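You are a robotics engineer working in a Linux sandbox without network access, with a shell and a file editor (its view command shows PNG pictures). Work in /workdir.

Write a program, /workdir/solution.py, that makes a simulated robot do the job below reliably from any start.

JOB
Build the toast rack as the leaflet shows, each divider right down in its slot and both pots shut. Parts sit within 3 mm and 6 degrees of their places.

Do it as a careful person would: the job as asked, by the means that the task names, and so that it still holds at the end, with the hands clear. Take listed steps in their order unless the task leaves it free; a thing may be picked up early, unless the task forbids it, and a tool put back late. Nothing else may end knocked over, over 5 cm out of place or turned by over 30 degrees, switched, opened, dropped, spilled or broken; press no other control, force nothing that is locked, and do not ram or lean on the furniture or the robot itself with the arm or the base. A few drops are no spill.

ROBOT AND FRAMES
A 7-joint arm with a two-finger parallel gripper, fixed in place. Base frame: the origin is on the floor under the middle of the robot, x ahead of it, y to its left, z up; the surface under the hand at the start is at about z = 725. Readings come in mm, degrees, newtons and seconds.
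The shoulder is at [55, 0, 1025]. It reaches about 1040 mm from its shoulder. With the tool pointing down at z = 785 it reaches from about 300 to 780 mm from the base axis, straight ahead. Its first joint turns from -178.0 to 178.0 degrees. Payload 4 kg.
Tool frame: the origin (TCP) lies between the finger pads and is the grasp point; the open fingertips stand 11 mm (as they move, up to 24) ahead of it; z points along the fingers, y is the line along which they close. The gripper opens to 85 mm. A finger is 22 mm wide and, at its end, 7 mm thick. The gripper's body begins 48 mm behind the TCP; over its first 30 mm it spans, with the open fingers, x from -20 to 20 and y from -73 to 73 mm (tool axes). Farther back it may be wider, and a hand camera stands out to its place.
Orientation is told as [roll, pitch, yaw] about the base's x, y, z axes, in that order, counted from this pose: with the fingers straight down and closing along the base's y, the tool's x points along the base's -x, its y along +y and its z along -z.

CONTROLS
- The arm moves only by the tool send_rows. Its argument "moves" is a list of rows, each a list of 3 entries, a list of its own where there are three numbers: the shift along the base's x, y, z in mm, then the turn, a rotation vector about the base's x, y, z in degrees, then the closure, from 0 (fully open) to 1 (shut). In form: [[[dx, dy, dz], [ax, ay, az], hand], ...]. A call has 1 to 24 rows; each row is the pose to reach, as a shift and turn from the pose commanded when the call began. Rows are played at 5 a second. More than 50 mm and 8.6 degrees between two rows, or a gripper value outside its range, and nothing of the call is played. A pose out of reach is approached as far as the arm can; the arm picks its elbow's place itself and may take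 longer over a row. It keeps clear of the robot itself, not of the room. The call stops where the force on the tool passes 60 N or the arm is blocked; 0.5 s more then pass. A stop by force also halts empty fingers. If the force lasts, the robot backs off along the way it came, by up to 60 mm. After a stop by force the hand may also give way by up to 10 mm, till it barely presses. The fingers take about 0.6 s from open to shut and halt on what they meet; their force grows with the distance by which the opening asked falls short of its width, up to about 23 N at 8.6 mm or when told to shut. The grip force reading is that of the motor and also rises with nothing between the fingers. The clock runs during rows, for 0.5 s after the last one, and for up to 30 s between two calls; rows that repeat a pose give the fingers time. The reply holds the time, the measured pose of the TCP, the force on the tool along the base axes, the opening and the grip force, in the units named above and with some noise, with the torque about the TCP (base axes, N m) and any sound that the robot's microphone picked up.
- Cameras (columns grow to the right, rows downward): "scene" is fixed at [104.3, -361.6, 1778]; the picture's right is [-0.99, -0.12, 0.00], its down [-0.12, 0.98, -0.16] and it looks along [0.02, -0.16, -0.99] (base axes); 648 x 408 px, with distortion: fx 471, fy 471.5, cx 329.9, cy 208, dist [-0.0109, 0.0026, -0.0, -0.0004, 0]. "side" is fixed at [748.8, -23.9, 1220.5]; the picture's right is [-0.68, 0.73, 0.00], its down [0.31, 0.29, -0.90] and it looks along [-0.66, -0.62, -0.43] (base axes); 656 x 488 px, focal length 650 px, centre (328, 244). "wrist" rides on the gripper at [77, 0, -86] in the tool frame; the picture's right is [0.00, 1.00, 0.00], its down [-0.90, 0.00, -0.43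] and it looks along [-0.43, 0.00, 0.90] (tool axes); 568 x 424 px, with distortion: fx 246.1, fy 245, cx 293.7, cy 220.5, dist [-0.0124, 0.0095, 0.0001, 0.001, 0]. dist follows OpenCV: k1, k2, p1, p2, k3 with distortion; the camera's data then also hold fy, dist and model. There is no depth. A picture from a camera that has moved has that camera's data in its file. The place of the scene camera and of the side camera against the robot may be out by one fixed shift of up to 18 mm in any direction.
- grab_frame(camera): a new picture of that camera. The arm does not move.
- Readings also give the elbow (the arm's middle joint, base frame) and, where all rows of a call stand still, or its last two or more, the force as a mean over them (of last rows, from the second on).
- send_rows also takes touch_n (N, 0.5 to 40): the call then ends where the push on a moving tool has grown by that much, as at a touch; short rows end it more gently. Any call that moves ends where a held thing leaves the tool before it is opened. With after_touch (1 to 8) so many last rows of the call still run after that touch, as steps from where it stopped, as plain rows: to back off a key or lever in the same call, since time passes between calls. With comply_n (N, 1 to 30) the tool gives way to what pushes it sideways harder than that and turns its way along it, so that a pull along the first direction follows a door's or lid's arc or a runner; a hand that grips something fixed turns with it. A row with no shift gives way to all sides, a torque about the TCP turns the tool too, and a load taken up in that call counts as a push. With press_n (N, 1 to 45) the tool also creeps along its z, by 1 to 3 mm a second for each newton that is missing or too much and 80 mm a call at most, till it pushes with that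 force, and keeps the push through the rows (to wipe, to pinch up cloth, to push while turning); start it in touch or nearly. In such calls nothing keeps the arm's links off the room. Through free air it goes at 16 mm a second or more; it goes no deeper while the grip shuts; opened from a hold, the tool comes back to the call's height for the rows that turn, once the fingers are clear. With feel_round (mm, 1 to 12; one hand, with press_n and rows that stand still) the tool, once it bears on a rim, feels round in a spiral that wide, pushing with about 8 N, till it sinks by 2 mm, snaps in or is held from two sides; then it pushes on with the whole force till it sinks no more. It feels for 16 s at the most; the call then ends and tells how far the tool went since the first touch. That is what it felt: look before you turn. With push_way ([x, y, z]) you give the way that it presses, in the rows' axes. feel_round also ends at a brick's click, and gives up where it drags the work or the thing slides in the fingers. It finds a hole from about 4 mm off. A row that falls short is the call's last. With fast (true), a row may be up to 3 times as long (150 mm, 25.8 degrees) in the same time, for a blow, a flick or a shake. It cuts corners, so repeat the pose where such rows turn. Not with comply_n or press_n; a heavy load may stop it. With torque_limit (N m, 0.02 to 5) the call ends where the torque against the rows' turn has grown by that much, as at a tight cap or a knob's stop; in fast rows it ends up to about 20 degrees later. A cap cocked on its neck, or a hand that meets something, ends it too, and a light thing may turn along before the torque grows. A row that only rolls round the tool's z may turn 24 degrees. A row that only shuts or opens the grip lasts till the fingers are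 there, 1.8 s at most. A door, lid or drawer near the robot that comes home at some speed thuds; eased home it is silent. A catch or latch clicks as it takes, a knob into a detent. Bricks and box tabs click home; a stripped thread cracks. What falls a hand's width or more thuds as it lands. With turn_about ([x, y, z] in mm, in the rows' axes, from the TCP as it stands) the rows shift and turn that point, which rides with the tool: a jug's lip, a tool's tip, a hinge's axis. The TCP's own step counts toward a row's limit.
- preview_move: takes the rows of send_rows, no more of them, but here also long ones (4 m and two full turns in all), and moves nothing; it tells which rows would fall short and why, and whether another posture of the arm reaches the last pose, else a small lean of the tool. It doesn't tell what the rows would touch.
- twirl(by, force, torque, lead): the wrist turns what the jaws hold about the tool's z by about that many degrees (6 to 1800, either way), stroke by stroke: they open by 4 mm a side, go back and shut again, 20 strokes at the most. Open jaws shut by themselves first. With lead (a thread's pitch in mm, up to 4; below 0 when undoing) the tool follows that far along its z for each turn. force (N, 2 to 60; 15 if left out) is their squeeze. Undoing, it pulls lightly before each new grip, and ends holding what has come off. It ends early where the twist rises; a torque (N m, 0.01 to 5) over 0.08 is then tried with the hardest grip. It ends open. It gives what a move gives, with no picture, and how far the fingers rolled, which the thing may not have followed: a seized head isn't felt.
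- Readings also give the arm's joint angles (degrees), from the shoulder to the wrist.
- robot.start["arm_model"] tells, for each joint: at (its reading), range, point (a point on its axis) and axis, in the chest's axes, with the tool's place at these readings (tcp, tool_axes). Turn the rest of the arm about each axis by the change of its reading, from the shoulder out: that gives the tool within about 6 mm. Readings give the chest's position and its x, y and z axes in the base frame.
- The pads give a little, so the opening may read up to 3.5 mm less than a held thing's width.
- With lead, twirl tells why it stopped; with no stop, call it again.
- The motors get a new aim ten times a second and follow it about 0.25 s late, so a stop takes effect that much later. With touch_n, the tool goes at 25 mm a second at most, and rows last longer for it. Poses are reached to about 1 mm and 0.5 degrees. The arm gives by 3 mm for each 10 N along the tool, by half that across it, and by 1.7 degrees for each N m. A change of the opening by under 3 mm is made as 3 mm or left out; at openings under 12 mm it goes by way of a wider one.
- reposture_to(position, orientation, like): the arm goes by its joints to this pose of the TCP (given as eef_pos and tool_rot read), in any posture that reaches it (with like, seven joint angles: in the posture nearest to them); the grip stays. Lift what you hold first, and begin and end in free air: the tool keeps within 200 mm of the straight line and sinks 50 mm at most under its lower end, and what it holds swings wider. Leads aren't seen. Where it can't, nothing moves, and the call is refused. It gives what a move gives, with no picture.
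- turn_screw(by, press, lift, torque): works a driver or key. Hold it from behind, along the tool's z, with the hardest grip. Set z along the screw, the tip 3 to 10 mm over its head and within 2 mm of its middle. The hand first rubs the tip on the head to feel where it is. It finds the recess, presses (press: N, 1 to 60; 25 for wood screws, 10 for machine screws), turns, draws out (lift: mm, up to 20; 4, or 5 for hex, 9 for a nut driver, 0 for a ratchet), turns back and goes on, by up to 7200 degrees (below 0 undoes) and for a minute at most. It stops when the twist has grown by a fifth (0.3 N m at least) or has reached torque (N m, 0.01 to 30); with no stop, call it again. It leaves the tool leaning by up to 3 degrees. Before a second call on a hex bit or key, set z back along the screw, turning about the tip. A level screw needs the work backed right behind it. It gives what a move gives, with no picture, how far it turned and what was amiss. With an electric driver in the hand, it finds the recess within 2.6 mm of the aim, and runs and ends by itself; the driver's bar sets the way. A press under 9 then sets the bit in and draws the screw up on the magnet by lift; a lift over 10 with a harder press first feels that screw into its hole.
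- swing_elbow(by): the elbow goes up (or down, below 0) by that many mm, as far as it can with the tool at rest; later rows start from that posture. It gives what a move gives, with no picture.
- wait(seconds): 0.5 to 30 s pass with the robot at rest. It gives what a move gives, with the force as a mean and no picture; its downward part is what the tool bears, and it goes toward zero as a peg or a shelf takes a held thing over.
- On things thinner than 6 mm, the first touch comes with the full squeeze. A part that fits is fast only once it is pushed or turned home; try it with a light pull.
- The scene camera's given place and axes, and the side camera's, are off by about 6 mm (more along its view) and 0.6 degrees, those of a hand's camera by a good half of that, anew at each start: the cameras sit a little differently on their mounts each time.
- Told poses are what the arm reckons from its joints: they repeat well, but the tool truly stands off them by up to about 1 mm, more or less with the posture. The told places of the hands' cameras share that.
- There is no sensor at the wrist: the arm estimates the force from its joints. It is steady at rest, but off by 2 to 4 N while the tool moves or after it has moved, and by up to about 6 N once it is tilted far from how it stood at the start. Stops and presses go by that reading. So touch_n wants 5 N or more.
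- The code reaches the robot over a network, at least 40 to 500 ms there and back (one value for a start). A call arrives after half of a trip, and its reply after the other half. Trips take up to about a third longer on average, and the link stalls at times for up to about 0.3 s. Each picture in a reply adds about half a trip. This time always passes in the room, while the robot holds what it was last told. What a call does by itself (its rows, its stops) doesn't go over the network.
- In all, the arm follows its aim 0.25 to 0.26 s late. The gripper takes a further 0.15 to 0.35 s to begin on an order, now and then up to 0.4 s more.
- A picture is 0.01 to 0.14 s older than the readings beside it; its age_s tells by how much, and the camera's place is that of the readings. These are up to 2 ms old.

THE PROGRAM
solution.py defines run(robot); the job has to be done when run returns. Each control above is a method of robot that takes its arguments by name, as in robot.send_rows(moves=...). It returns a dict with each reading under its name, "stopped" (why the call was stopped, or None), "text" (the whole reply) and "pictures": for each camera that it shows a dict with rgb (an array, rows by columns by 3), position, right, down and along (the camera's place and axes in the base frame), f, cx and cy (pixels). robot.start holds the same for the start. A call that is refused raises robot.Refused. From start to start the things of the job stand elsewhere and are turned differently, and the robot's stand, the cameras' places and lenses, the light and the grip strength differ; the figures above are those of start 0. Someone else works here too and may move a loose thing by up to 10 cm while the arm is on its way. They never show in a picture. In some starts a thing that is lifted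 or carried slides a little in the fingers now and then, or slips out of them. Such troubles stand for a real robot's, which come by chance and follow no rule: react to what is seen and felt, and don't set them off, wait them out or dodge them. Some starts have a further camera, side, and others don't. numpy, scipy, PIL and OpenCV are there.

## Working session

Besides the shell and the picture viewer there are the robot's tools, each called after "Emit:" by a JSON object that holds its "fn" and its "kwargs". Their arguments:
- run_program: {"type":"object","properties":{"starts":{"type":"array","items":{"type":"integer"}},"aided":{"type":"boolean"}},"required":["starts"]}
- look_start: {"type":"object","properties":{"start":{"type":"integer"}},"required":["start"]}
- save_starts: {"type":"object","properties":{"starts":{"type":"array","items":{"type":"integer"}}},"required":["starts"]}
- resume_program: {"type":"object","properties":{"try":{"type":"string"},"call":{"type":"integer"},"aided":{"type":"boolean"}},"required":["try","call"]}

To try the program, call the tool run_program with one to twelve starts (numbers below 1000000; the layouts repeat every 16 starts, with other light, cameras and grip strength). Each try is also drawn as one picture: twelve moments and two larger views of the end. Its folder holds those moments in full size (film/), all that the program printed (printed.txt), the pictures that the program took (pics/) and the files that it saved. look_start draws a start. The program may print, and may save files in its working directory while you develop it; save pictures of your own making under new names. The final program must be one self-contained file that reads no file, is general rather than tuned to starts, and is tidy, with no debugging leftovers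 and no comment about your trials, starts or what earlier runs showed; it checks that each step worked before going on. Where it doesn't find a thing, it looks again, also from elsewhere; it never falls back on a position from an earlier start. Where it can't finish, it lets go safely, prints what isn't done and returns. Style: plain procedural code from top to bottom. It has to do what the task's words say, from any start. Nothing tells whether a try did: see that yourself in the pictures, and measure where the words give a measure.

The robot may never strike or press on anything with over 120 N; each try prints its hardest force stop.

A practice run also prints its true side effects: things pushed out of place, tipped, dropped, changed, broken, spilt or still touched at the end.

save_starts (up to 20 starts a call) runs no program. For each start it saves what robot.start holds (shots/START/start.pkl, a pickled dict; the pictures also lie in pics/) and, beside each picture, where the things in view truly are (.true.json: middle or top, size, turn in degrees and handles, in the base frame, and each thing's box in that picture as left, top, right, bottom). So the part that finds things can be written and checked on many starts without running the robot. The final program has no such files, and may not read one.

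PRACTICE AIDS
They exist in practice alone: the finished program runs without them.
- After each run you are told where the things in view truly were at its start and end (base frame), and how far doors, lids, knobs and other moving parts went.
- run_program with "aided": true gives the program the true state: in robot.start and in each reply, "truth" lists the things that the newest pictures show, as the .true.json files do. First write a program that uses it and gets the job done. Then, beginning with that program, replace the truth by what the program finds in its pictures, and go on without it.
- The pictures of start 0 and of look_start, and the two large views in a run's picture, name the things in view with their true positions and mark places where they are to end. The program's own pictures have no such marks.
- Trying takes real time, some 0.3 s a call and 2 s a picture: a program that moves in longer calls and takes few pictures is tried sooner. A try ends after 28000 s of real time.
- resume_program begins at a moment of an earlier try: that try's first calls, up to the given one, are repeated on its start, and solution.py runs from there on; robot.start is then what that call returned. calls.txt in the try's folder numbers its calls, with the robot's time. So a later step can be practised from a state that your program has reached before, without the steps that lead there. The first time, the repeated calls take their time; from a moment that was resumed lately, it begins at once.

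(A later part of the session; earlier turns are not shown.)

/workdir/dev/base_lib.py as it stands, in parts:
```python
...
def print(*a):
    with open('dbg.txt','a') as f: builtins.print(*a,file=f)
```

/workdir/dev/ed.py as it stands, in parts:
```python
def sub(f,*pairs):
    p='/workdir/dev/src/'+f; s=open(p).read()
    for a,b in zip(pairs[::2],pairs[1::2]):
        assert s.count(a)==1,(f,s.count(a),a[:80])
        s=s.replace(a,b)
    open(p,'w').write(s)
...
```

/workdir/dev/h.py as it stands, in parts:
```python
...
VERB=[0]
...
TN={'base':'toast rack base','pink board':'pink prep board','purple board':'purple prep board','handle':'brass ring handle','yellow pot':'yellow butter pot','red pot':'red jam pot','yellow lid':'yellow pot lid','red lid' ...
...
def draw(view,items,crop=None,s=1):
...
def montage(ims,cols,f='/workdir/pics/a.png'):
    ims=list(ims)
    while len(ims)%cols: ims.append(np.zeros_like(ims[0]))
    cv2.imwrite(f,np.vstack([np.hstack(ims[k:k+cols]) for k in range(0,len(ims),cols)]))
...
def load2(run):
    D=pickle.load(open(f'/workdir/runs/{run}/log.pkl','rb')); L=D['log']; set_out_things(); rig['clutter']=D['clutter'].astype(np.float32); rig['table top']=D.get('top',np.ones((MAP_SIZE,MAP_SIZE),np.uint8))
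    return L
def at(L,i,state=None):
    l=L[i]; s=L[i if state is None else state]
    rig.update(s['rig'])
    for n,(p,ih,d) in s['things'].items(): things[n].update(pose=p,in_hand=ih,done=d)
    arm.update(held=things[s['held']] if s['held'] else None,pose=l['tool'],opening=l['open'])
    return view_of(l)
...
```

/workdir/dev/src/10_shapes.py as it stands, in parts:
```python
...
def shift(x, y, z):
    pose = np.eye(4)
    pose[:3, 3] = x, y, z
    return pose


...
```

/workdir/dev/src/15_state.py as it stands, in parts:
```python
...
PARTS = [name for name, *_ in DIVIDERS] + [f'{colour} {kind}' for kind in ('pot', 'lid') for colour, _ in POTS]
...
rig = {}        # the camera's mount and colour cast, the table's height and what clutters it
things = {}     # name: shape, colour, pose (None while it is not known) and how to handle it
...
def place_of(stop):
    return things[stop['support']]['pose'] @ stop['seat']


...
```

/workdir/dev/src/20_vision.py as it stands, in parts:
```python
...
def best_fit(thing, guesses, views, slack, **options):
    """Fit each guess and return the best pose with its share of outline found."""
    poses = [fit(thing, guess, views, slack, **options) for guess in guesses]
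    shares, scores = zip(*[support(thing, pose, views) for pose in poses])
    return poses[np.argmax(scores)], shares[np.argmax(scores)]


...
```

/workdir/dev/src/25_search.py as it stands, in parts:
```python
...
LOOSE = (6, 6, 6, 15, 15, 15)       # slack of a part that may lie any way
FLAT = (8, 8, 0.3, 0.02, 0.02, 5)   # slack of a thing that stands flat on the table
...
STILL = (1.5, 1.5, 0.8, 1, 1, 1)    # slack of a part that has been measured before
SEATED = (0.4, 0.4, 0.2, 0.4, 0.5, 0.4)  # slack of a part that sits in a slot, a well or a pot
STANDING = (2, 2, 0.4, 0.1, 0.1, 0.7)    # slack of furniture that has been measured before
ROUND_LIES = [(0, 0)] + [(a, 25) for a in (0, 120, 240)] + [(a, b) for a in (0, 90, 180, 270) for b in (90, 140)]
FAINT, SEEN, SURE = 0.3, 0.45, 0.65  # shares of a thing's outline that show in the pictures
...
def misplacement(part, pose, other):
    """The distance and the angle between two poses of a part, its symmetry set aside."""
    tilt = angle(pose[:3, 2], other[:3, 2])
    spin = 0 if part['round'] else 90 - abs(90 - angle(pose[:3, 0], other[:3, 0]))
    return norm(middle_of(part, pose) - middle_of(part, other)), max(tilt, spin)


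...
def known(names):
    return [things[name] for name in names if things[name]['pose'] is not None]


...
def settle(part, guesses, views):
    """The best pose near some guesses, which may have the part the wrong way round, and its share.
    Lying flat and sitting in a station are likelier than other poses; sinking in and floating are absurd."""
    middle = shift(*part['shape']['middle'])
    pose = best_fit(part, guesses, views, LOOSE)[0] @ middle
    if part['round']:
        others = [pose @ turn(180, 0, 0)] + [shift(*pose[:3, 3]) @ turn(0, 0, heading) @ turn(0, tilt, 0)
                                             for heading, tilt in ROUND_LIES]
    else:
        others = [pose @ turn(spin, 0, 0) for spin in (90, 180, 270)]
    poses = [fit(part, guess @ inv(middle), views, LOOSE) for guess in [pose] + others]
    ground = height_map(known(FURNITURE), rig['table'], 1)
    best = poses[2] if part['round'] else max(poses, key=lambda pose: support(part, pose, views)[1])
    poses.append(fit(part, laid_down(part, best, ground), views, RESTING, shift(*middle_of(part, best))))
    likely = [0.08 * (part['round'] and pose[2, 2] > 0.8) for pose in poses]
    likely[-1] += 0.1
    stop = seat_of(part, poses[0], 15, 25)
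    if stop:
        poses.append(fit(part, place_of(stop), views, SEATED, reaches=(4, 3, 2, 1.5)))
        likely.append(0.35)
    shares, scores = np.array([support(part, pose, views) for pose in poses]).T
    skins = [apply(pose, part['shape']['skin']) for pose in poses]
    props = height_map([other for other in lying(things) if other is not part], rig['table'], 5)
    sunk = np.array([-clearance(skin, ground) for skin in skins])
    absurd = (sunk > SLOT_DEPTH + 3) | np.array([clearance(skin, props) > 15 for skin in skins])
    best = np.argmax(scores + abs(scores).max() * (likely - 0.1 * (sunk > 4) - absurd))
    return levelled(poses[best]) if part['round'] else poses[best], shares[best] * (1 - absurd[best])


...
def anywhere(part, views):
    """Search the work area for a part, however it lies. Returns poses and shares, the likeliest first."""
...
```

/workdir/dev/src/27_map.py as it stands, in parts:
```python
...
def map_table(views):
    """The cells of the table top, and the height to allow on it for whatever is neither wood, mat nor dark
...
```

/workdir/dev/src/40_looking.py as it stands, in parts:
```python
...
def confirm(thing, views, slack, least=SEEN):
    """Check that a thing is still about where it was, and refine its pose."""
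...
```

```bash
cd /workdir/dev && cat src/40_looking.py src/50_planning.py
```

```text
# ---------------------------------------------------------------- looking

def look():
    take_reading(arm['robot'].wait(seconds=0.5))
    reply = arm['robot'].grab_frame(camera='wrist')
    record(reply)  #DBG
    return make_view(reply['pictures']['wrist'], arm['pose'], arm['opening'])


def look_from(poses):
    views = []
    for pose in poses:
        if not travel(pose) and not arm['held']:
            unwind()
            travel(pose)
        views.append(look())
    return views


def wide_views(offset=0):
    """Six views of the whole work area from high up."""
    return look_from([shift(*SHOULDER) @ turn(0, 0, bearing_of(rig['middle']) + offset + side) @ shift(radius, 0, 25)
                      @ turn(0, -lean, 0) @ turn(0, 0, 180) @ FINGERS_DOWN
                      for radius, lean, side in ((420, 20, -32), (420, 20, 0), (420, 20, 32),
                                                 (560, 33, 30), (560, 33, 0), (560, 33, -30))])


def close_views(point, distance, aside, twists=(80, 180, 280)):
    """Views of a point from several sides, with the TCP some distance over it and somewhat aside."""
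    heights, poses = obstacles(21), []
    for twist in sorted(twists, reverse=bool(attitude(arm['pose'])[2] > 180)):
        for lean in range(0, 60, 4):
            pose = (shift(*point) @ turn(0, 0, bearing_of(point)) @ turn(0, -lean, 0) @ turn(0, 0, twist)
                    @ FINGERS_DOWN @ shift(0, aside, -distance))
            pose = raised(pose, max(0, -clearance(apply(pose, hand_points(FULL_OPENING)[0]), heights, 20)))
            if in_reach(pose):
                poses.append(pose)
                break
    return look_from(poses)


def move_to(thing, pose):
    """Note a thing's new pose; what sits in it goes along."""
    for part in lying(PARTS):
        stop = part['goal'] if part['done'] else seat_of(part, part['pose'])
        if stop and stop['support'] == thing['name']:
            move_to(part, pose @ inv(thing['pose']) @ part['pose'])
    thing['pose'] = pose


def confirm(thing, views, slack, least=SEEN):
    """Check that a thing is still about where it was, and refine its pose."""
    pose = fit(thing, thing['pose'], views, slack, reaches=(6, 4, 3, 2, 1.5))
    share = support(thing, pose, views)[0]
    log('   confirm', thing['name'], (inv(thing['pose']) @ pose)[:3, 3], turn_between(thing['pose'], pose), round(share, 2), check(thing, pose))  #DBG
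    if share >= least:
        move_to(thing, pose)
    return share >= least


def find_furniture():
    """Find the boards and the base, and with them the camera's true mount. Returns the views, or None."""
    base, pink, purple = (things[name] for name in FURNITURE)
    for offset in (0, -20, 20):
        views = wide_views(offset)
        pink['pose'], purple['pose'] = find_flat(pink, views, 500), find_flat(purple, views, 500)
        if pink['pose'] is None or purple['pose'] is None:
            continue
        balance_colours(pink, views)
        calibrate(pink, views)
        rig['middle'] = (pink['pose'][:3, 3] + purple['pose'][:3, 3]) / 2
        base['pose'] = find_flat(base, views, 220)
        if base['pose'] is not None:
            views += close_views(base['pose'][:3, 3], 220, 0, (60, 180, 300))
            balance_colours(base, views)
            calibrate(base, views)
            for board in (pink, purple):
                board['pose'] = fit(board, raised(board['pose'], rig['table'] - board['pose'][2, 3]), views, FLAT)
            return views
    return None


def find_loose(part, views, least=FAINT):
    """Poses in which a part may lie, the likeliest first."""
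    finds = [] if part['round'] else [in_slots(part, views)]
    if not finds or finds[0][1] < SEEN + 0.05:
        finds = anywhere(part, views) + finds
    return [pose for pose, share in finds if share > least]


def survey(offset=0):
    """Look over the work area again and bring every pose up to date. Returns the views."""
    views = wide_views(offset)
    for thing in known(FURNITURE):
        if not confirm(thing, views, FLAT):
            pose = find_flat(thing, views, 220 if thing['name'] == 'base' else 500)
            if pose is not None:
                move_to(thing, pose)
    for part in lying(PARTS):
        close = nearest_views(middle_of(part, part['pose']), views, 4)
        if close and not part['done'] and support(part, fit(part, part['pose'], close, STILL), close)[0] < FAINT:
            part['pose'] = (find_loose(part, views, SURE) + [part['pose']])[0]
            log('   moved?', part['name'], check(part, part['pose']))  #DBG
    return views


def inspect(part, pose):
    """Look at a likely place closely, from three sides. Returns the part's pose and share, and the views."""
    views = close_views(middle_of(part, pose), 70 + part['shape']['radius'], 90)
    if not views:
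        return pose, 0, views
    pose, share = settle(part, [pose, fit(part, pose, views, LOOSE, reaches=(14, 12, 10, 8))], views)
    log('   inspect', part['name'], middle_of(part, pose), pose[:3, 2], round(share, 2), check(part, pose))  #DBG
    return pose, share, views


def locate(part):
    """Measure a part where it was last seen; if it isn't there, search for it, from ever more places."""
    views = []
    if part['pose'] is not None:
        part['pose'], share, views = inspect(part, part['pose'])
        if share >= SEEN + 0.1:
            return True
    for offset in (None, 0, -16, 16)[not views:]:
        part['pose'], finds = None, []
        for pose in find_loose(part, views, SEEN) if offset is None else find_loose(part, survey(offset)):
            finds.append(inspect(part, pose))
            if finds[-1][1] >= SURE:
                break
        pose, share, _ = max(finds, key=lambda find: find[1], default=(None, 0, None))
        if share >= (SEEN - 0.05 if offset else SEEN + 0.05):
            part['pose'] = pose
            return True
    return False
# ---------------------------------------------------------------- choosing grasps and places

EASY, REGRASP = 6.0, 8.0    # the cost below which no other way is sought, and that of setting a part down
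SHALLOWER = 2.0             # by how much a grasp may stay higher where the ground is in the way
SPINS = [turn(0, 0, a) for a in range(0, 360, 15)]


def spins(part):
    """The turns about its own z that leave a part looking the same."""
    return SPINS if part['round'] else SPINS[::12]


def hand_gap(tool, opening, heights):
    points, room = hand_points(round(opening))
    return clearance(apply(tool, points), heights, room)


def hand_cost(tool, width, maps, watched, drop):
    """How awkward it is to have the hand there, on a part of some width, and to see a point from it.
    The hand may stay higher by up to the drop. Infinite where it can't be."""
    if tool[2, 2] > -0.45 or not in_reach(tool) or not in_reach(raised(tool, 90)):
        return np.inf
    short = max(0, -hand_gap(tool, width, maps['tight']))
    if short > drop or hand_gap(raised(tool, short), width + 7, maps['tight']) < -0.1:
        return np.inf
    lean_x, lean_y, twist = attitude(tool)
    sight = np.linspace(watched, (tool @ rig['mount'])[:3, 3], 40)[3:]
    return ((lean_x ** 2 + lean_y ** 2) / 900 + ((twist - 180) / 140) ** 8 + short / 3
            + 1.0 * (hand_gap(raised(tool, short), width + 10, maps['roomy']) < -0.1)
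            + 1.5 * (clearance(sight, maps['tight']) < 0))


def holds(part, pose, in_hand, width, maps, depth=0, drop=0):
    """The cost of holding a part at a pose in a given way, for each spin that its symmetry allows."""
    watched, tool = pose[:3, 3] + UP * (depth + 5), inv(in_hand)
    return np.array([hand_cost(pose @ spin @ tool, width, maps, watched, drop) for spin in spins(part)])


def leeway(stop):
    """From how high a part may be let go."""
    return stop['depth'] / 2 if stop['depth'] else 25


def free_spots(part, count):
    """The roomiest flat places on the boards, as board names and points in their frames."""
    heights, spots = obstacles(3, part), []
    points = lattice((0, -50), 80, [8], 10).reshape(-1, 3)
    for board in known(FURNITURE[1:]):
        flat = (heights < board['pose'][2, 3] + 9) & (heights > board['pose'][2, 3] + 7)
        room = height_at(cv2.distanceTransform(flat.astype(np.uint8), cv2.DIST_L2, 3), apply(board['pose'], points))
        spots.append((room.max(), board['name'], points[room.argmax()]))
    return [spot[1:] for spot in sorted(spots, key=lambda spot: -spot[0])[:count]]


def spare_stations(part):
    """Where a part can be set down to be taken anew: flat spots, and the holders' free slots."""
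    stops, form = [], part['shape']
    for board, point in free_spots(part, 2):
        for tilt, settled in part['rests']:
            for heading in range(0, 360, 30 if tilt else 360):
                seats = [turn(0, 0, heading) @ turn(0, a, 0) @ shift(*-form['middle']) for a in (tilt, settled)]
                seats = [shift(*point - UP * apply(seat, form['faces'])[..., 2].min()) @ seat for seat in seats]
                stops.append(station(board, seats[0], 0, inv(seats[0]) @ seats[1]))
    if not part['round']:
        heights = obstacles(9, part)
        stops += [stop for stop in holder_stations()
                  if height_at(heights, place_of(stop)[:3, 3]) < rig['table'] + HOLDER_TOP + 2]
    return stops


def ways_on(part, stops, maps):
    """What it costs to get a part to its goal, the first of the stations: from each station,
    and from being held by each grasp."""
    def table(poses, depths, drops):
        return np.array([[holds(part, pose, grasp['in_hand'], grasp['width'], maps, depth, drop).min()
                          for grasp in part['grasps']] for pose, depth, drop in zip(poses, depths, drops)])

    depths = [stop['depth'] for stop in stops]
    put = table([place_of(stop) for stop in stops], depths, [min(leeway(stop), 5) for stop in stops])
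    take = table([place_of(stop) @ stop['topple'] for stop in stops[1:]], depths[1:], np.zeros(len(stops)))
    from_station = np.r_[0, np.full(len(stops) - 1, np.inf)]
    for _ in range(4):
        from_grasp = (put + from_station[:, None]).min(0) + [grasp['cost'] for grasp in part['grasps']]
        from_station[1:] = [REGRASP + (costs + from_grasp).min() for costs in take]
    return from_station, from_grasp


def maps_without(part):
    return dict(tight=obstacles(3, part), roomy=obstacles(7, part))


def grasp_pose(part, grasp, spin, maps):
    """The tool's pose for a grasp, higher if the fingertips would meet the ground."""
    tool = part['pose'] @ spin @ inv(grasp['in_hand'])
    return raised(tool, np.clip(-hand_gap(tool, grasp['width'], maps['tight']), 0, SHALLOWER))


def choose_grasp(part, maps):
    """The best grasp that leads on to the goal, with the spin of the part and the opening for it."""
    with_part = obstacles(3)
    depth = max(0, -clearance(part['pose'][None, :3, 3], maps['tight']))
    for spare in (False, True):
        from_grasp = ways_on(part, [part['goal']] + (spare_stations(part) if spare else []), maps)[1]
        options = []
        for grasp, onward in zip(part['grasps'], from_grasp):
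            costs = onward + holds(part, part['pose'], grasp['in_hand'], grasp['width'], maps, depth, SHALLOWER)
            for cost, spin in zip(costs, spins(part)):
                if cost < np.inf:
                    tool = grasp_pose(part, grasp, spin, maps)
                    plays = [play for play in (7, 10, 14, 20) if grasp['width'] + play < FULL_OPENING
                             and hand_gap(tool, grasp['width'] + play, with_part) > -0.1]
                    if plays:
                        options.append((cost + (20 - plays[-1]) / 8, grasp, spin, grasp['width'] + plays[-1], tool))
        options.sort(key=lambda option: option[0])
        log('   grasps', part['name'], spare, len(options), np.array([o[0] for o in options[:4]]))  #DBG
        for cost, grasp, spin, opening, tool in options[:12]:
            if (spare or cost < EASY) and passable(tool):
                log('   grasp', round(cost, 1), [g is grasp for g in part['grasps']].index(True), attitude(tool), opening)  #DBG
                return grasp, spin, opening
    return None


def choose_drag(part, maps):
    """The tool's poses for drawing a part toward more room with the shut fingertips: on it, and at the end."""
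    skin, middle = apply(part['pose'], part['shape']['skin']), middle_of(part, part['pose'])
    top = skin[np.argmax(skin[:, 2] - 2 * norm((skin - middle)[:, :2], axis=1))]
    crowding = cv2.blur(maps['tight'] + 100 * (1 - rig['table top']), (71, 71))
    options = []
    for heading in range(0, 360, 30):
        way = apply(turn(0, 0, heading), np.array([35.0, 0, 0]))
        bumps = [np.mean(height_at(maps['tight'], skin + share * way) > skin[:, 2] + 3) for share in (0.3, 0.6, 1)]
        cost = (60 * np.mean(bumps) + height_at(crowding, middle + way) / 2 + norm(middle + way - rig['middle']) / 25
                + 6 * part['drags'].count(heading))
        for lean in (0, 15, 30, 45):
            for twist in range(60, 301, 30):
                tool = posed(top, *apply(turn(0, 0, bearing_of(top)), np.array([0, -lean, 0]))[:2], twist)
                tool = tool @ shift(0, 0, -fingertip(0))
                ends = [tool, shift(*way) @ tool]
                options.append((cost + max(hand_cost(end, 0, maps, top + UP, 0) for end in ends), heading, ends))
    for cost, heading, ends in sorted(options, key=lambda option: option[0])[:12]:
        if cost < np.inf and passable(ends[0]):
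            part['drags'].append(heading)
            log('   drag', round(cost, 1), heading, top, attitude(ends[0]))  #DBG
            return ends
    return None


def goal_is_clear(part, maps):
    """Whether no stray part lies in a part's place, and the hand can get there with some grasp."""
    strays = height_map([other for other in lying(PARTS) if other is not part and not other['done']], 0)
    return (clearance(apply(place_of(part['goal']), part['shape']['skin']), strays) > 0
            and ways_on(part, [part['goal']], maps)[1].min() < np.inf)


def choose_place(part):
    """The best station for the held part, as it sits in the fingers now, and its spin there."""
    maps = maps_without(part)
    for spare in (False, True):
        stops = [part['goal']] + (spare_stations(part) if spare else [])
        from_station = ways_on(part, stops, maps)[0] if spare else [0]
        options = [(cost + min(onward, 100), stop, spin)
                   for stop, onward in zip(stops, from_station) for cost, spin in zip(
                       holds(part, place_of(stop), part['in_hand'], arm['opening'], maps, stop['depth'], leeway(stop)),
                       spins(part)) if cost < np.inf]
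        options.sort(key=lambda option: option[0])
        for cost, stop, spin in options[:12]:
            if (spare or cost < EASY) and passable(place_of(stop) @ spin @ inv(part['in_hand'])):
                log('   place', round(cost, 1), stop['support'], stop['seat'][:3, 3], stop['seat'][:3, 2], attitude(place_of(stop) @ spin @ inv(part['in_hand'])))  #DBG
                return stop, spin
    return None
```

```bash
cd /workdir/dev && cat src/60_handling.py src/70_run.py; cat h.py t13.py
```

```text
# ---------------------------------------------------------------- picking and placing

GRIPPED = (0.5, 0.3, 0.5, 0.7, 2, 0.7)  # slack of a part that sits in the fingers as it was taken
SLIDING = (4, 0.5, 4, 2, 10, 2)         # slack of a part that has slid between the pads
SLIDES = ([shift(x, 0, z) for x in (-8, 0, 8) for z in range(-21, 22, 7)]
          + [turn(0, a, 0) for a in either_way(5, 10, 16, 24, 38, 55, 75)])
NUDGES = [(0, 0), (0, 0), (1.5, 0), (-1.5, 0), (0, 1.3), (0, -1.3), (3, 0), (-3, 0)]  # after each miss of a slot


def still_there(part, view):
    """Check a part, and the furniture that it sits in, in a view from just above it. A part that
    was missed from here before, and then found unmoved, is merely hard to see from here."""
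    stop, missed_at = seat_of(part, part['pose']), part['missed_at']
    if stop and stop['support'] in FURNITURE and confirm(things[stop['support']], [view], STANDING):
        seen = confirm(part, [view], SEATED)
    else:
        seen = confirm(part, [view], STILL, SEEN - 0.05)
    part['missed_at'] = None if seen else part['pose']
    return seen or (missed_at is not None and alike(part, part['pose'], missed_at, 3, 6))


def grip(part, grasp, spin):
    """Shut the fingers, and take note of the part in them if their opening is about its width."""
    slip = (inv(arm['pose']) @ part['pose'] @ spin @ inv(grasp['in_hand']))[:3, 3]
    set_opening(0)
    log('   gripped', arm['opening'], grasp['width'], slip)  #DBG
    if -3.5 < arm['opening'] - grasp['width'] < 6.5:
        in_hand = shift(slip[0], 0, slip[2]) @ grasp['in_hand']
        part.update(in_hand=in_hand, as_taken=in_hand, as_slid=in_hand, done=False)
        arm['held'] = part
    return arm['held'] is part


def drag(part, maps):
    """Draw a part that can't be grasped where it lies a little way along; one that stands topples."""
    ends = None if seat_of(part, part['pose']) else choose_drag(part, maps)
    if ends is None:
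        unwind()
        return
    set_opening(0)
    if travel(raised(ends[0], 20)):
        feel_to(raised(ends[0], -8), 2)
        follow([shift(*(ends[1] - ends[0])[:3, 3]) @ arm['pose']], 4, touch_n=20)
    follow([raised(arm['pose'], 45)], 15)


def pick(part, maps):
    """Take a part from where it lies. False if it has moved, the fingers miss it, or there is no grasp."""
    choice = choose_grasp(part, maps)
    if choice is None:
        drag(part, maps)
        return False
    grasp, spin, opening = choice
    set_opening(opening)
    tool = grasp_pose(part, grasp, spin, maps)
    crest = apply(part['pose'], part['shape']['edges'][:, 0])[:, 2].max()
    hover = np.clip(crest + 8 - apply(tool, hand_points(round(opening))[0])[:, 2].min(), 25, 45)
    if not travel(raised(tool, hover)):
        grasp['cost'] += 2
    elif still_there(part, look()):
        tool = grasp_pose(part, grasp, spin, maps)
        follow([raised(tool, hover - 4)])
        feel_to(tool)
        if norm(arm['pose'][:3, 3] - tool[:3, 3]) < 3 and grip(part, grasp, spin):
            follow([raised(arm['pose'], SLOT_DEPTH + 5)], 6)
            return True
        grasp['cost'] += 2
        set_opening(opening)
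    follow([raised(arm['pose'], 45)], 15)
    return False


def measure_grip(part, view):
    """Find how the held part sits in the fingers, even if it has slid. False if it isn't seen there."""
    tool, frame = view['tool'], view['tool'] @ shift(0, 0, 3)
    worth = (evidence(view, part) - 0.12) * (1 - covered(view, lying(PARTS))) / 60

    def judged(pose):
        share, score = support(part, pose, [view])
        return pose, share, score + (worth * silhouette(view, apply(pose, part['shape']['faces']))).sum()

    pose, share, score = judged(fit(part, tool @ part['as_slid'], [view], GRIPPED, frame, (3, 2, 1.5)))
    guesses = [part['as_slid'], part['as_taken']]
    if share < SURE + 0.1:
        guesses += [slide @ part['as_taken'] for slide in SLIDES]
    slid = max((judged(fit(part, tool @ guess, [view], SLIDING, frame)) for guess in guesses), key=lambda find: find[2])
    log('   grip', round(share, 2), round(slid[1], 2), round(score), round(slid[2]), (inv(tool) @ pose @ inv(part['as_taken']))[:3, 3], turn_between(part['as_taken'], inv(tool) @ pose), '|', (inv(tool) @ slid[0] @ inv(part['as_taken']))[:3, 3], turn_between(part['as_taken'], inv(tool) @ slid[0]), check(part, pose), check(part, slid[0]))  #DBG
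    if slid[1] > FAINT and slid[2] > score + 0.08 * abs(score) + 5:
        pose, share, part['as_slid'] = slid[0], slid[1], inv(tool) @ slid[0]
    if share > FAINT:
        part['in_hand'] = inv(tool) @ pose
    return share > FAINT


def line_up(part, stop, spin, nudge):
    """Bring the held part just over a station, measuring both on the way down. Returns the
    tool's pose for setting it in, or None if the part or the station isn't as expected."""
    def wanted():
        return place_of(stop) @ shift(*nudge, 0) @ spin @ inv(part['in_hand'])

    maps, holder = maps_without(part), things[stop['support']]
    if not travel(raised(wanted(), stop['depth'] + 30)) and arm['opening'] > 3:
        follow([raised(arm['pose'], 20)])
    for attempt in range(5):
        view = look()
        if arm['opening'] < 3 or not measure_grip(part, view):
            return None
        ground = holder if holder['name'] in FURNITURE else things['base']
        if stop['depth'] and not confirm(ground, [view], STANDING, FAINT + 0.05):
            survey()
            return None
        if ground is not holder and not attempt:
            confirm(holder, [view], (0.5, 0.5, 0.2, 0.3, 0.3, 0.1))
        tool = wanted()
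        short = max(0, -hand_gap(tool, arm['opening'], maps['tight']))
        if short > leeway(stop) or norm(turn_between(arm['pose'], tool)) > 20 or norm((tool - arm['pose'])[:2, 3]) > 30:
            return None
        if not stop['depth'] or attempt and norm((tool - arm['pose'])[:2, 3]) < 0.7 and norm(turn_between(arm['pose'], tool)) < 1.2:
            break
        follow([raised(tool, max(arm['pose'][2, 3] - tool[2, 3], stop['depth'] + 5))], 10)
        feel_to(raised(tool, stop['depth'] + 5))
    return raised(tool, short)


def let_go(part, pose):
    """Open the fingers a little and lift the hand clear. The part is taken to lie at the pose."""
    set_opening(arm['opening'] + 11)
    part['pose'], arm['held'] = pose, None
    follow([raised(arm['pose'], 45)], 15)


def abandon(part):
    """Lower whatever is in the fingers onto a free spot, and let go."""
    if arm['opening'] > 3:
        board, point = free_spots(part, 1)[0]
        spot = apply(things[board]['pose'], point)
        if travel(posed(spot + UP * 130, 0, 0, 180)):
            feel_to(posed(spot + UP * (fingertip(arm['opening']) + 3), 0, 0, 180))
        let_go(part, None)
    part['pose'], arm['held'] = None, None


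def set_in(stop, tool):
    """Lower the held part until it touches. Returns whether it then sits as low as it should."""
    follow([raised(tool, arm['pose'][2, 3] - tool[2, 3])], 10)
    feel_to(raised(tool, -10), 2)
    above = arm['pose'][2, 3] - tool[2, 3]
    log('   lowered', round(above, 1), (arm['pose'] - tool)[:2, 3], arm['opening'])  #DBG
    return arm['opening'] > 3 and (-8 < above < stop['depth'] * 0.55 if stop['depth'] else above < 15)


def put_down(part):
    """Set the held part into its place or, if this grip won't do, on a spare station."""
    misses = 0
    for _ in range(len(NUDGES) + 3):
        choice = choose_place(part) if arm['opening'] > 3 else None
        if choice is None:
            break
        stop, spin = choice
        tool = line_up(part, stop, spin, NUDGES[misses % len(NUDGES)])
        if tool is None:
            if arm['opening'] > 3 and not measure_grip(part, look()):
                break
        elif set_in(stop, tool):
            let_go(part, place_of(stop) @ stop['topple'])
            return
        else:
            misses += 1
            follow([raised(tool, max(arm['pose'][2, 3] - tool[2, 3], stop['depth']) + 8)], 5)
    log('   abandon', part['name'], arm['opening'])  #DBG
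    abandon(part)


def in_place(part):
    """Whether the measured pose is that of the part's place."""
    return part['pose'] is not None and seat_of(part, part['pose']) is part['goal']


def sits_home(part):
    """Check, just after letting go, that no other pose suits the picture much better than its place."""
    views = [look()]
    seated, free = (fit(part, part['pose'], views, slack, reaches=(5, 4, 3, 2, 1.5)) for slack in (SEATED, LOOSE))
    (share, score), (_, free_score) = support(part, seated, views), support(part, free, views)
    log('   home', round(share, 2), round(score), round(free_score), check(part, seated), check(part, free))  #DBG
    part['pose'] = seated
    return share > SEEN + 0.05 and score > 0.7 * free_score


def install(part):
    """Get one part into its place, from wherever it is or gets to."""
    measured = part['pose'] is not None and not in_place(part) and bool(seat_of(part, part['pose']))
    for _ in range(12):
        log('--', part['name'], measured)  #DBG
        if not measured and not locate(part):
            return
        measured, maps = False, maps_without(part)
        if in_place(part):
            part['done'] = True
        elif not goal_is_clear(part, maps):
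            log('   blocked')  #DBG
            return
        elif pick(part, maps):
            put_down(part)
            part['done'] = in_place(part) and sits_home(part)
        if part['done']:
            return
# ---------------------------------------------------------------- the job from start to end

def start_up(robot):
    """Take the camera's told mount, and the middle of the work area from where the scene camera aims."""
    arm.update(robot=robot, closure=0.0, held=None)
    take_reading(robot.start)
    wrist, scene = robot.start['pictures']['wrist'], robot.start['pictures']['scene']
    camera = shift(*wrist['position'])
    camera[:3, :3] = Rotation.from_matrix(np.column_stack([wrist['right'], wrist['down'], wrist['along']])).as_matrix()
    eye, along = np.array(scene['position']), np.array(scene['along'])
    rig.update(mount=inv(arm['pose']) @ camera, cast=np.array([0.04, 0.05]), table=TABLE,
               middle=eye + along * (TABLE - eye[2]) / along[2])
    rig['table top'], rig['clutter'] = np.ones((MAP_SIZE, MAP_SIZE), np.uint8), np.zeros((MAP_SIZE, MAP_SIZE))
    set_out_things()


def find_parts(views):
    """Find all parts, and give each of two like dividers the slot on its side."""
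    for name in PARTS:
        things[name]['pose'] = (find_loose(things[name], views) + [None])[0]
        log('found', name, check(things[name], things[name]['pose']))  #DBG
    for left, right in zip(PARTS[1:7:2], PARTS[2:7:2]):
        pair = known([left, right])
        for part, pose in zip(pair, sorted([part['pose'] for part in pair],
                                           key=lambda pose: (inv(things['base']['pose']) @ pose)[0, 3])):
            part['pose'] = pose
    rig['table top'], rig['clutter'] = map_table(views)


def check_rack():
    """Look at the rack from three sides and strike off the parts that don't sit in their places."""
    base = things['base']
    views = close_views(base['pose'][:3, 3] + UP * 40, 140, 140, (60, 180, 300))
    confirm(base, views, FLAT)
    for part in known(PARTS):
        if part['done']:
            pose, share = settle(part, [part['pose']], views)
            log('   check', part['name'], round(share, 2), np.array(misplacement(part, pose, place_of(part['goal']))), check(part, pose))  #DBG
            part['done'] = share > FAINT and alike(part, pose, place_of(part['goal']), 3, 6)


def run(robot):
    start_up(robot)
    views = find_furniture()
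    if views is None:
        print('Not done: the base and the two boards were not found.')
        return
    find_parts(views)
    for _ in range(3):
        for part in (things[name] for name in PARTS):
            under = things[part['goal']['support']]
            if not part['done'] and (under['done'] or under['name'] in FURNITURE):
                install(part)
        check_rack()
        undone = [name for name in PARTS if not things[name]['done']]
        if not undone:
            break
    travel(posed(SHOULDER + apply(turn(0, 0, bearing_of(rig['middle'])), np.array([450, 0, 0])), 0, 0, 180))
    print('Not done: ' + ', '.join(undone) + '.' if undone else 'The toast rack is built.')
# offline harness
import glob,pickle,sys,time,builtins,numpy as np,cv2
import os
os.system("rm -f /workdir/pics/a.png")
np.set_printoptions(suppress=True,linewidth=200,precision=2)
VERB=[0]
def log(*a):
    if VERB[0]: builtins.print(*a)
def record(*a,**k): pass
def check(*a): return ""
for f in sorted(glob.glob('/workdir/dev/src/*.py')): exec(compile(open(f).read(),f,'exec'))
def tool_of(l):
    A=np.eye(4); A[:3,:3]=Rotation.from_euler('xyz',l['rot'],degrees=True).as_matrix(); return shift(*l['pos'])@A@FINGERS_DOWN
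def load(run):
    L=[l for l in pickle.load(open(f'/workdir/runs/{run}/log.pkl','rb')) if l.get('cam','wrist')=='wrist']
    pc=L[0]['pic']; C=shift(*pc['position']); C[:3,:3]=Rotation.from_matrix(np.array([pc['right'],pc['down'],pc['along']]).T).as_matrix()
    rig.clear(); rig.update(mount=inv(tool_of(L[0]))@C,cast=np.array([0.04,0.05]),table=725.0,clutter=np.zeros((MAP_SIZE,MAP_SIZE),np.float32)); rig['table top']=np.ones((MAP_SIZE,MAP_SIZE),np.uint8); arm.update(held=None); set_out_things()
    for l in L: l['view']=make_view(l['pic'],tool_of(l),l.get('open',85))
    return L
TN={'base':'toast rack base','pink board':'pink prep board','purple board':'purple prep board','handle':'brass ring handle','yellow pot':'yellow butter pot','red pot':'red jam pot','yellow lid':'yellow pot lid','red lid':'red pot lid'}
for s_ in ('left','right'):
    TN[s_+' tall divider']='tall walnut divider'; TN[s_+' medium divider']='medium cherry divider'; TN[s_+' low divider']='low maple divider'
def truth_of(th,pose,L):
    c=middle_of(th,pose); ts=[t for l in L for t in l.get('truth') or [] if t['name']==TN[th['name']]]
    return min(ts,key=lambda t:norm(c-t['centre'])) if ts else None
def err(th,pose,L):
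    if pose is None: return 'NONE'
    t=truth_of(th,pose,L)
    if t is None: return 'notruth'
    y=np.degrees(np.arctan2(pose[1,0],pose[0,0]))-t['yaw']; m=360 if 'top' in th else 180
    return f"{norm(middle_of(th,pose)-t['centre']):.1f}"+(f"/y{(y+m/2)%m-m/2:.0f}" if not th.get('round') else '')+(f"/t{angle(pose[:3,2],UP):.0f}:{t['tilt']}" if 'top' not in th else '')
def draw(view,items,crop=None,s=1):
    im=cv2.resize(view['picture']['rgb'][:,:,::-1],None,fx=s,fy=s,interpolation=cv2.INTER_CUBIC).copy()
    for th,pose in items:
        if pose is None: continue
        P,_,px,*_,o=visible_edges(view,th,pose,blockers(view,th,pose))
        for p,k in zip(px,o): cv2.circle(im,tuple(np.round(((p+0.5)*s-0.5)*16).astype(int)),10 if s<3 else 16,(0,255,0) if k else (255,255,0),-1,cv2.LINE_AA,4)
    if crop is not None:
        c,r=crop; u=(project(view,np.array(c,float))+0.5)*s
        im=cv2.getRectSubPix(im,(r,r),(float(u[0]),float(u[1])))
    return im
def montage(ims,cols,f='/workdir/pics/a.png'):
    ims=list(ims)
    while len(ims)%cols: ims.append(np.zeros_like(ims[0]))
    cv2.imwrite(f,np.vstack([np.hstack(ims[k:k+cols]) for k in range(0,len(ims),cols)]))
R9=[f'009_start{s}' for s in (32,33,34,35,36,37,39,40,43,45,46,47)]
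def load2(run):
    D=pickle.load(open(f'/workdir/runs/{run}/log.pkl','rb')); L=D['log']; set_out_things(); rig['clutter']=D['clutter'].astype(np.float32); rig['table top']=D.get('top',np.ones((MAP_SIZE,MAP_SIZE),np.uint8))
    return L
def at(L,i,state=None):
    l=L[i]; s=L[i if state is None else state]
    rig.update(s['rig'])
    for n,(p,ih,d) in s['things'].items(): things[n].update(pose=p,in_hand=ih,done=d)
    arm.update(held=things[s['held']] if s['held'] else None,pose=l['tool'],opening=l['open'])
    return view_of(l)
def view_of(l):
    return make_view(dict(l['pic'],rgb=cv2.imdecode(l['pic']['rgb'],1)),l['tool'],l['open'])
from h import *
import re
# replay: surveys after drops (anywhere), inspections (settle), final checks
for run in sys.argv[1:]:
    L=load2(run); T=open(f'/workdir/runs/{run}/dbg.txt').read()
    V=[at(L,i,9) for i in range(9)]; rig['table top']=map_table(V)[0]; out=''
    for m in re.finditer(r'\[(\d+)\]    abandon (.*) 0.0',T):
        i=int(m[1]); p=things[m[2]]; V=[at(L,k,i+1) for k in range(i+1,i+7)]; p['pose']=None
        F=anywhere(p,V); out+=f" |{i} {p['name'][:10]}: "+', '.join(f"{err(p,q,L[i+1:i+7])} s{s:.2f}" for q,s in F[:3])
    print(run,out); out='   inspect'; last=None
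    for m in re.finditer(r'\[(\d+)\]    inspect (.*?) \[(.*?)\] \[(.*?)\] (\S+) <\[(.*?)\]',T):
        i=int(m[1]); p=things[m[2]]; c=np.array(m[3].split(),float)
        if p['round'] or float(m[5])<.55 or (last is not None and norm(c-last)<3) or i+1>=len(L): continue
        last=c; V=[at(L,k,i+1) for k in range(i-2,i+1)]
        if p['pose'] is None or norm(middle_of(p,p['pose'])-c)>1: continue
        q,s=settle(p,[p['pose']],V); out+=f" |{i} {err(p,q,L[i-2:i+1])} x{angle(q[:3,0],UP):.0f} s{s:.2f}"
    print(out); out='   final'; V=[at(L,k,len(L)-1) for k in range(len(L)-3,len(L))]; confirm(things['base'],V,FLAT)
    for p in known(PARTS):
        if p['done']: q,s=settle(p,[p['pose']],V); d,a=misplacement(p,q,place_of(p['goal'])); out+=f" | {d:.1f} {a:.0f} s{s:.2f}"
    print(out,flush=True)
```

```bash
cd /workdir/dev && cat ed.py x_chaos.py devtail.py sm.py; ls /workdir/runs | tail -20
```

```text
def sub(f,*pairs):
    p='/workdir/dev/src/'+f; s=open(p).read()
    for a,b in zip(pairs[::2],pairs[1::2]):
        assert s.count(a)==1,(f,s.count(a),a[:80])
        s=s.replace(a,b)
    open(p,'w').write(s)
def between(f,a,b,new):
    p='/workdir/dev/src/'+f; s=open(p).read(); i=s.index(a); j=s.index(b,i+1) if b else len(s)
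    open(p,'w').write(s[:i]+new+s[j:])


# ---- chaos: drop parts on the way
_travel = travel
CH = dict(n=0, rng=None, last=None)
def travel(end):
    p = arm['held']
    if p is not None and CH['last'] is not p['as_taken']:
        CH['last'] = p['as_taken']
        if CH['rng'] is None: CH['rng'] = np.random.default_rng(int(abs(arm['pose'][0, 3]) * 1000) + SEED)
        if CH['n'] < DROPS and not p.get('dropped') and CH['rng'].random() < CHANCE.get(p['name'].split()[-1], 0):
            CH['n'] += 1; p['dropped'] = True
            poses = route(arm['pose'], end); k = int(CH['rng'].integers(1, len(poses) - 1))
            follow(poses[:k]); log('   chaos', p['name'], k, len(poses), arm['pose'][:3, 3])
            o = arm['opening']; arm['closure'] = float(np.clip(1 - (o + 12) / FULL_OPENING, 0, 1))
            follow([poses[min(k, len(poses) - 3)]], 15); arm['robot'].wait(seconds=0.5); set_opening(0)
            return False
    return _travel(end)
SEED, DROPS, CHANCE = 1, 3, dict(handle=0.3, divider=0.22, pot=0.35, lid=0.5)


# ================================================================ dev only
import builtins, pickle, time, traceback
np.set_printoptions(suppress=True, linewidth=250, precision=1)
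LOG = []
TN = {'base': 'toast rack base', 'pink board': 'pink prep board', 'purple board': 'purple prep board', 'handle': 'brass ring handle', 'yellow pot': 'yellow butter pot', 'red pot': 'red jam pot', 'yellow lid': 'yellow pot lid', 'red lid': 'red pot lid'}
for s_ in ('left', 'right'):
    TN[s_ + ' tall divider'] = 'tall walnut divider'; TN[s_ + ' medium divider'] = 'medium cherry divider'; TN[s_ + ' low divider'] = 'low maple divider'
def log(*a):
    with open('dbg.txt', 'a') as f: builtins.print(f'[{len(LOG) - 1}]', *a, file=f)
def record(reply):
    pic = dict(reply['pictures']['wrist']); pic['rgb'] = cv2.imencode('.png', pic['rgb'])[1]
    LOG.append(dict(pic=pic, tool=arm['pose'], open=arm['opening'], truth=reply.get('truth'), held=arm['held'] and arm['held']['name'],
                    rig={k: v for k, v in rig.items() if k not in ('clutter', 'table top')},
                    things={n: (t['pose'], t.get('in_hand'), t['done']) for n, t in things.items()}))
def check(th, pose):
    if pose is None: return 'NONE'
    c = middle_of(th, pose); ts = [t for l in LOG[-9 if len(LOG) < 10 else -1:] for t in l['truth'] or [] if t['name'] == TN[th['name']]]
    if not ts: return ''
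    t = min(ts, key=lambda t: norm(c - t['centre']))
    return f"<{c - t['centre']} t{angle(pose[:3, 2], UP):.0f}:{t['tilt']}>"
_run = run
def run(robot):
    t0 = time.time(); c0 = time.process_time()
    try: _run(robot)
    except BaseException:
        log(traceback.format_exc()); raise
    finally:
        log('real', round(time.time() - t0), 'cpu', round(time.process_time() - c0))
        pickle.dump(dict(log=LOG, clutter=rig['clutter'].astype(np.uint16), top=rig['table top'], end={n: (t['pose'], t['done']) for n, t in things.items()}), open('log.pkl', 'wb'))
# compact summary of dbg logs: sm.py 013 [v]
import glob,sys,re,numpy as np
for d in sorted(glob.glob(f'/workdir/runs/{sys.argv[1]}*'),key=lambda s:int(s.split('start')[1])):
    try: T=open(d+'/dbg.txt').read().split('\n')
    except FileNotFoundError: print(d,'no dbg'); continue
    out=''; 
    for l in T:
        m=re.match(r'\[(\d+)\]\s+(\S+)\s*(.*)',l)
        if not m:
            if l.strip(): out+='\n'+l
            continue
        i,k,r=m.groups()
        if k=='--':
            w=r.split()[:-1]; n=''.join(x[0] for x in w).upper()
            out+=f' |{i}:{n}' if not out.rstrip().split('|')[-1].split(' ')[0].endswith(':'+n) else f' ;{i}'
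        elif k=='lowered': out+=' L'+r.split()[0]
        elif k=='inspect': out+=' i'+re.search(r'\] ([\d.]+)',r[r.index(']')+1:]).group(1)[1:]
        elif k=='place' and 'board' in r: out+=' SPARE'
        elif k=='abandon': out+=' ABANDON'+r.split()[-1]
        elif k=='unwound': out+=' UNW'
        elif k=='preview': out+=' p'
        elif k=='moved?': out+=' MOVED?'
        elif k=='chaos': out+=' CHAOS'
        elif k=='flat' and int(i)>6: out+=' FLAT'
        elif k=='halt' and 'changed by' not in r and 'force on the tool ch' not in r: out+=' HALT('+('drop' if 'held' in r else 'short' if 'None' in r else r[6:50])+')'
        elif k=='grip':
            v=r.split()
            if float(v[3])>float(v[2])+.12*abs(float(v[2]))+3: out+=' s'
        elif k in('real','Traceback'): out+=' '+k+' '+r
    print(d.split('/')[-1],out)
009_start46
009_start47
010_start0
011_start3
011_start7
012_start7
013_start0
013_start1
013_start11
013_start2
013_start4
013_start5
014_start0
014_start10
014_start13
014_start3
014_start6
014_start7
014_start8
014_start9
```

```bash
cd /workdir/dev && export OMP_NUM_THREADS=1 OPENBLAS_NUM_THREADS=1 && python - <<'E'
from ed import *
sub('25_search.py','''    middle = shift(*part['shape']['middle'])
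    pose = best_fit(part, guesses, views, LOOSE)[0] @ middle
''','''    if any(lid['done'] and lid['goal']['support'] == part['name'] for lid in known(PARTS)):
        return best_fit(part, guesses, views, STILL)
    middle = shift(*part['shape']['middle'])
    pose = best_fit(part, guesses, views, LOOSE)[0] @ middle
''',
'''SEATED = (0.4, 0.4, 0.2, 0.4, 0.5, 0.4)  # slack of a part that sits in a slot, a well or a pot
''','''SEATED = (0.4, 0.4, 0.2, 0.4, 0.5, 0.4)  # slack of a part that sits in a slot, a well or a pot
IN_WELL = (1, 1, 0.2, 0.3, 0.3, 0.1)     # slack of a pot that awaits its lid
''')
sub('60_handling.py',"confirm(holder, [view], (0.5, 0.5, 0.2, 0.3, 0.3, 0.1))","confirm(holder, [view], IN_WELL, FAINT + 0.05)")
E
cat > t14.py <<'E'
from h import *
import re
for run in sys.argv[1:]:
    L=load2(run)
    out=run+' final'; V=[at(L,k,len(L)-1) for k in range(len(L)-3,len(L))]; confirm(things['base'],V,FLAT)
    for p in known(PARTS):
        if p['done']: q,s=settle(p,[p['pose']],V); d,a=misplacement(p,q,place_of(p['goal'])); out+=f" | {d:.1f} {a:.0f} s{s:.2f}"
    print(out,flush=True)
E
(python t14.py 013_start1 013_start2 013_start4 013_start5 013_start11 014_start0 > /tmp/a.txt & python t14.py 014_start3 014_start7 014_start8 014_start9 014_start10 > /tmp/b.txt; wait); cat /tmp/a.txt /tmp/b.txt
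```

```text
013_start1 final | 0.5 0 s0.80 | 0.2 0 s0.82 | 0.1 0 s0.74 | 0.3 0 s0.84 | 0.1 1 s0.73 | 0.2 0 s0.76 | 0.3 1 s0.75 | 1.2 0 s0.75 | 1.5 0 s0.77 | 0.4 0 s0.73 | 0.8 0 s0.75
013_start2 final | 0.5 0 s0.76 | 0.3 0 s0.82 | 0.1 0 s0.82 | 0.3 0 s0.84 | 0.1 0 s0.82 | 0.3 0 s0.74 | 0.4 0 s0.81 | 1.8 0 s0.76 | 0.4 0 s0.76 | 0.5 0 s0.71 | 0.7 0 s0.78
013_start4 final | 0.3 0 s0.76 | 0.2 0 s0.78 | 0.4 0 s0.76 | 0.1 0 s0.81 | 0.2 1 s0.76 | 0.2 0 s0.80 | 0.4 0 s0.71 | 0.3 0 s0.71 | 2.0 0 s0.83 | 0.5 0 s0.77 | 0.5 0 s0.69
013_start5 final | 0.4 0 s0.78 | 0.1 0 s0.82 | 0.3 0 s0.75 | 0.2 0 s0.82 | 0.3 0 s0.79 | 0.1 0 s0.82 | 0.2 1 s0.87 | 1.0 0 s0.80 | 0.5 0 s0.71 | 0.8 0 s0.74 | 0.6 0 s0.75
013_start11 final | 0.7 0 s0.81 | 0.2 0 s0.78 | 0.1 0 s0.78 | 0.1 1 s0.82 | 0.2 0 s0.86 | 0.3 1 s0.62 | 0.1 0 s0.84 | 1.9 0 s0.77 | 1.7 0 s0.79 | 0.4 0 s0.73 | 0.5 0 s0.70
014_start0 final | 0.7 0 s0.72 | 0.2 0 s0.73 | 0.6 0 s0.72 | 7.8 176 s0.69 | 0.6 0 s0.82 | 0.3 0 s0.77 | 0.0 0 s0.73 | 0.8 0 s0.81 | 1.9 0 s0.83 | 0.6 0 s0.70 | 0.3 0 s0.66
014_start3 final | 0.8 0 s0.76 | 0.5 1 s0.74 | 0.6 0 s0.76 | 0.5 1 s0.83 | 0.8 0 s0.70 | 0.6 0 s0.86 | 0.2 0 s0.77 | 0.9 0 s0.78 | 1.4 0 s0.73 | 1.0 0 s0.65 | 0.9 0 s0.74
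014_start7 final | 0.1 0 s0.74 | 0.3 0 s0.82 | 0.2 0 s0.78 | 0.2 0 s0.81 | 0.1 0 s0.85 | 0.4 0 s0.74 | 0.2 0 s0.86 | 1.1 0 s0.68 | 1.3 0 s0.71 | 0.6 0 s0.66 | 0.6 0 s0.66
014_start8 final | 0.2 0 s0.71 | 0.3 0 s0.73 | 0.2 0 s0.71 | 0.3 0 s0.79 | 0.1 0 s0.66 | 0.4 0 s0.78 | 0.5 0 s0.75 | 0.6 0 s0.72 | 1.0 0 s0.80 | 0.6 0 s0.76 | 0.8 0 s0.66
014_start9 final | 0.4 0 s0.83 | 0.1 0 s0.73 | 0.3 0 s0.73 | 0.2 0 s0.82 | 0.4 0 s0.71 | 0.2 0 s0.77 | 0.6 0 s0.84 | 1.2 0 s0.67 | 0.5 0 s0.77 | 0.6 0 s0.78 | 0.6 0 s0.79
014_start10 final | 0.3 0 s0.70 | 0.3 0 s0.80 | 0.1 0 s0.74 | 0.2 0 s0.86 | 0.1 0 s0.82 | 0.2 0 s0.81 | 0.3 0 s0.74 | 0.9 0 s0.74 | 2.1 0 s0.76 | 0.2 0 s0.61 | 0.8 0 s0.65
```

```bash
cd /workdir/dev && export OMP_NUM_THREADS=1 OPENBLAS_NUM_THREADS=1 && python - <<'E'
from ed import *
sub('25_search.py',"        return best_fit(part, guesses, views, STILL)\n","        return best_fit(part, guesses, views, IN_WELL)\n",
"# slack of a pot that awaits its lid","# slack of a pot, which has some play in its well")
E
cat > t15.py <<'E'
from h import *
run,i,name=sys.argv[1],int(sys.argv[2]),sys.argv[3]
L=load2(run); V=[at(L,k,9) for k in range(9)]; rig['table top']=map_table(V)[0]
V=[at(L,k,i+1) for k in range(i+1,i+7)]; p=things[name]; p['pose']=None
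VERB[0]=1
F=anywhere(p,V)
print([ (t['centre'],t['tilt'],t['yaw']) for l in L[i+1:i+7] for t in l['truth'] if t['name']==TN[name]][:2])
t=np.array([t['centre'] for l in L[i+1:i+7] for t in l['truth'] if t['name']==TN[name]])
print(np.unique(t.round(),axis=0))
montage([draw(v,[(p,q) for q,s in F[:2]]) for v in V],3)
E
grep -n "abandon" /workdir/runs/014_start10/dbg.txt /workdir/runs/014_start9/dbg.txt; python t15.py 014_start10 72 "yellow pot"
```

```text
/workdir/runs/014_start10/dbg.txt:95:[27]    abandon right medium divider 0.0
/workdir/runs/014_start10/dbg.txt:153:[54]    abandon left low divider 0.0
/workdir/runs/014_start10/dbg.txt:184:[72]    abandon yellow pot 0.0
/workdir/runs/014_start9/dbg.txt:66:[20]    abandon right tall divider 0.0
/workdir/runs/014_start9/dbg.txt:202:[120]    abandon right low divider 0.0
/workdir/runs/014_start9/dbg.txt:229:[138]    abandon yellow pot 0.0
   search yellow pot [-365.52 -574.78  783.81] [-385.92 -579.15  742.82] [-0. -0.  1.] 0.23716430868908292
[([-87.0, -330.0, 751.0], 0, -132.0), ([-87.0, -330.0, 751.0], 0, -132.0)]
[[ -87. -330.  751.]]
```

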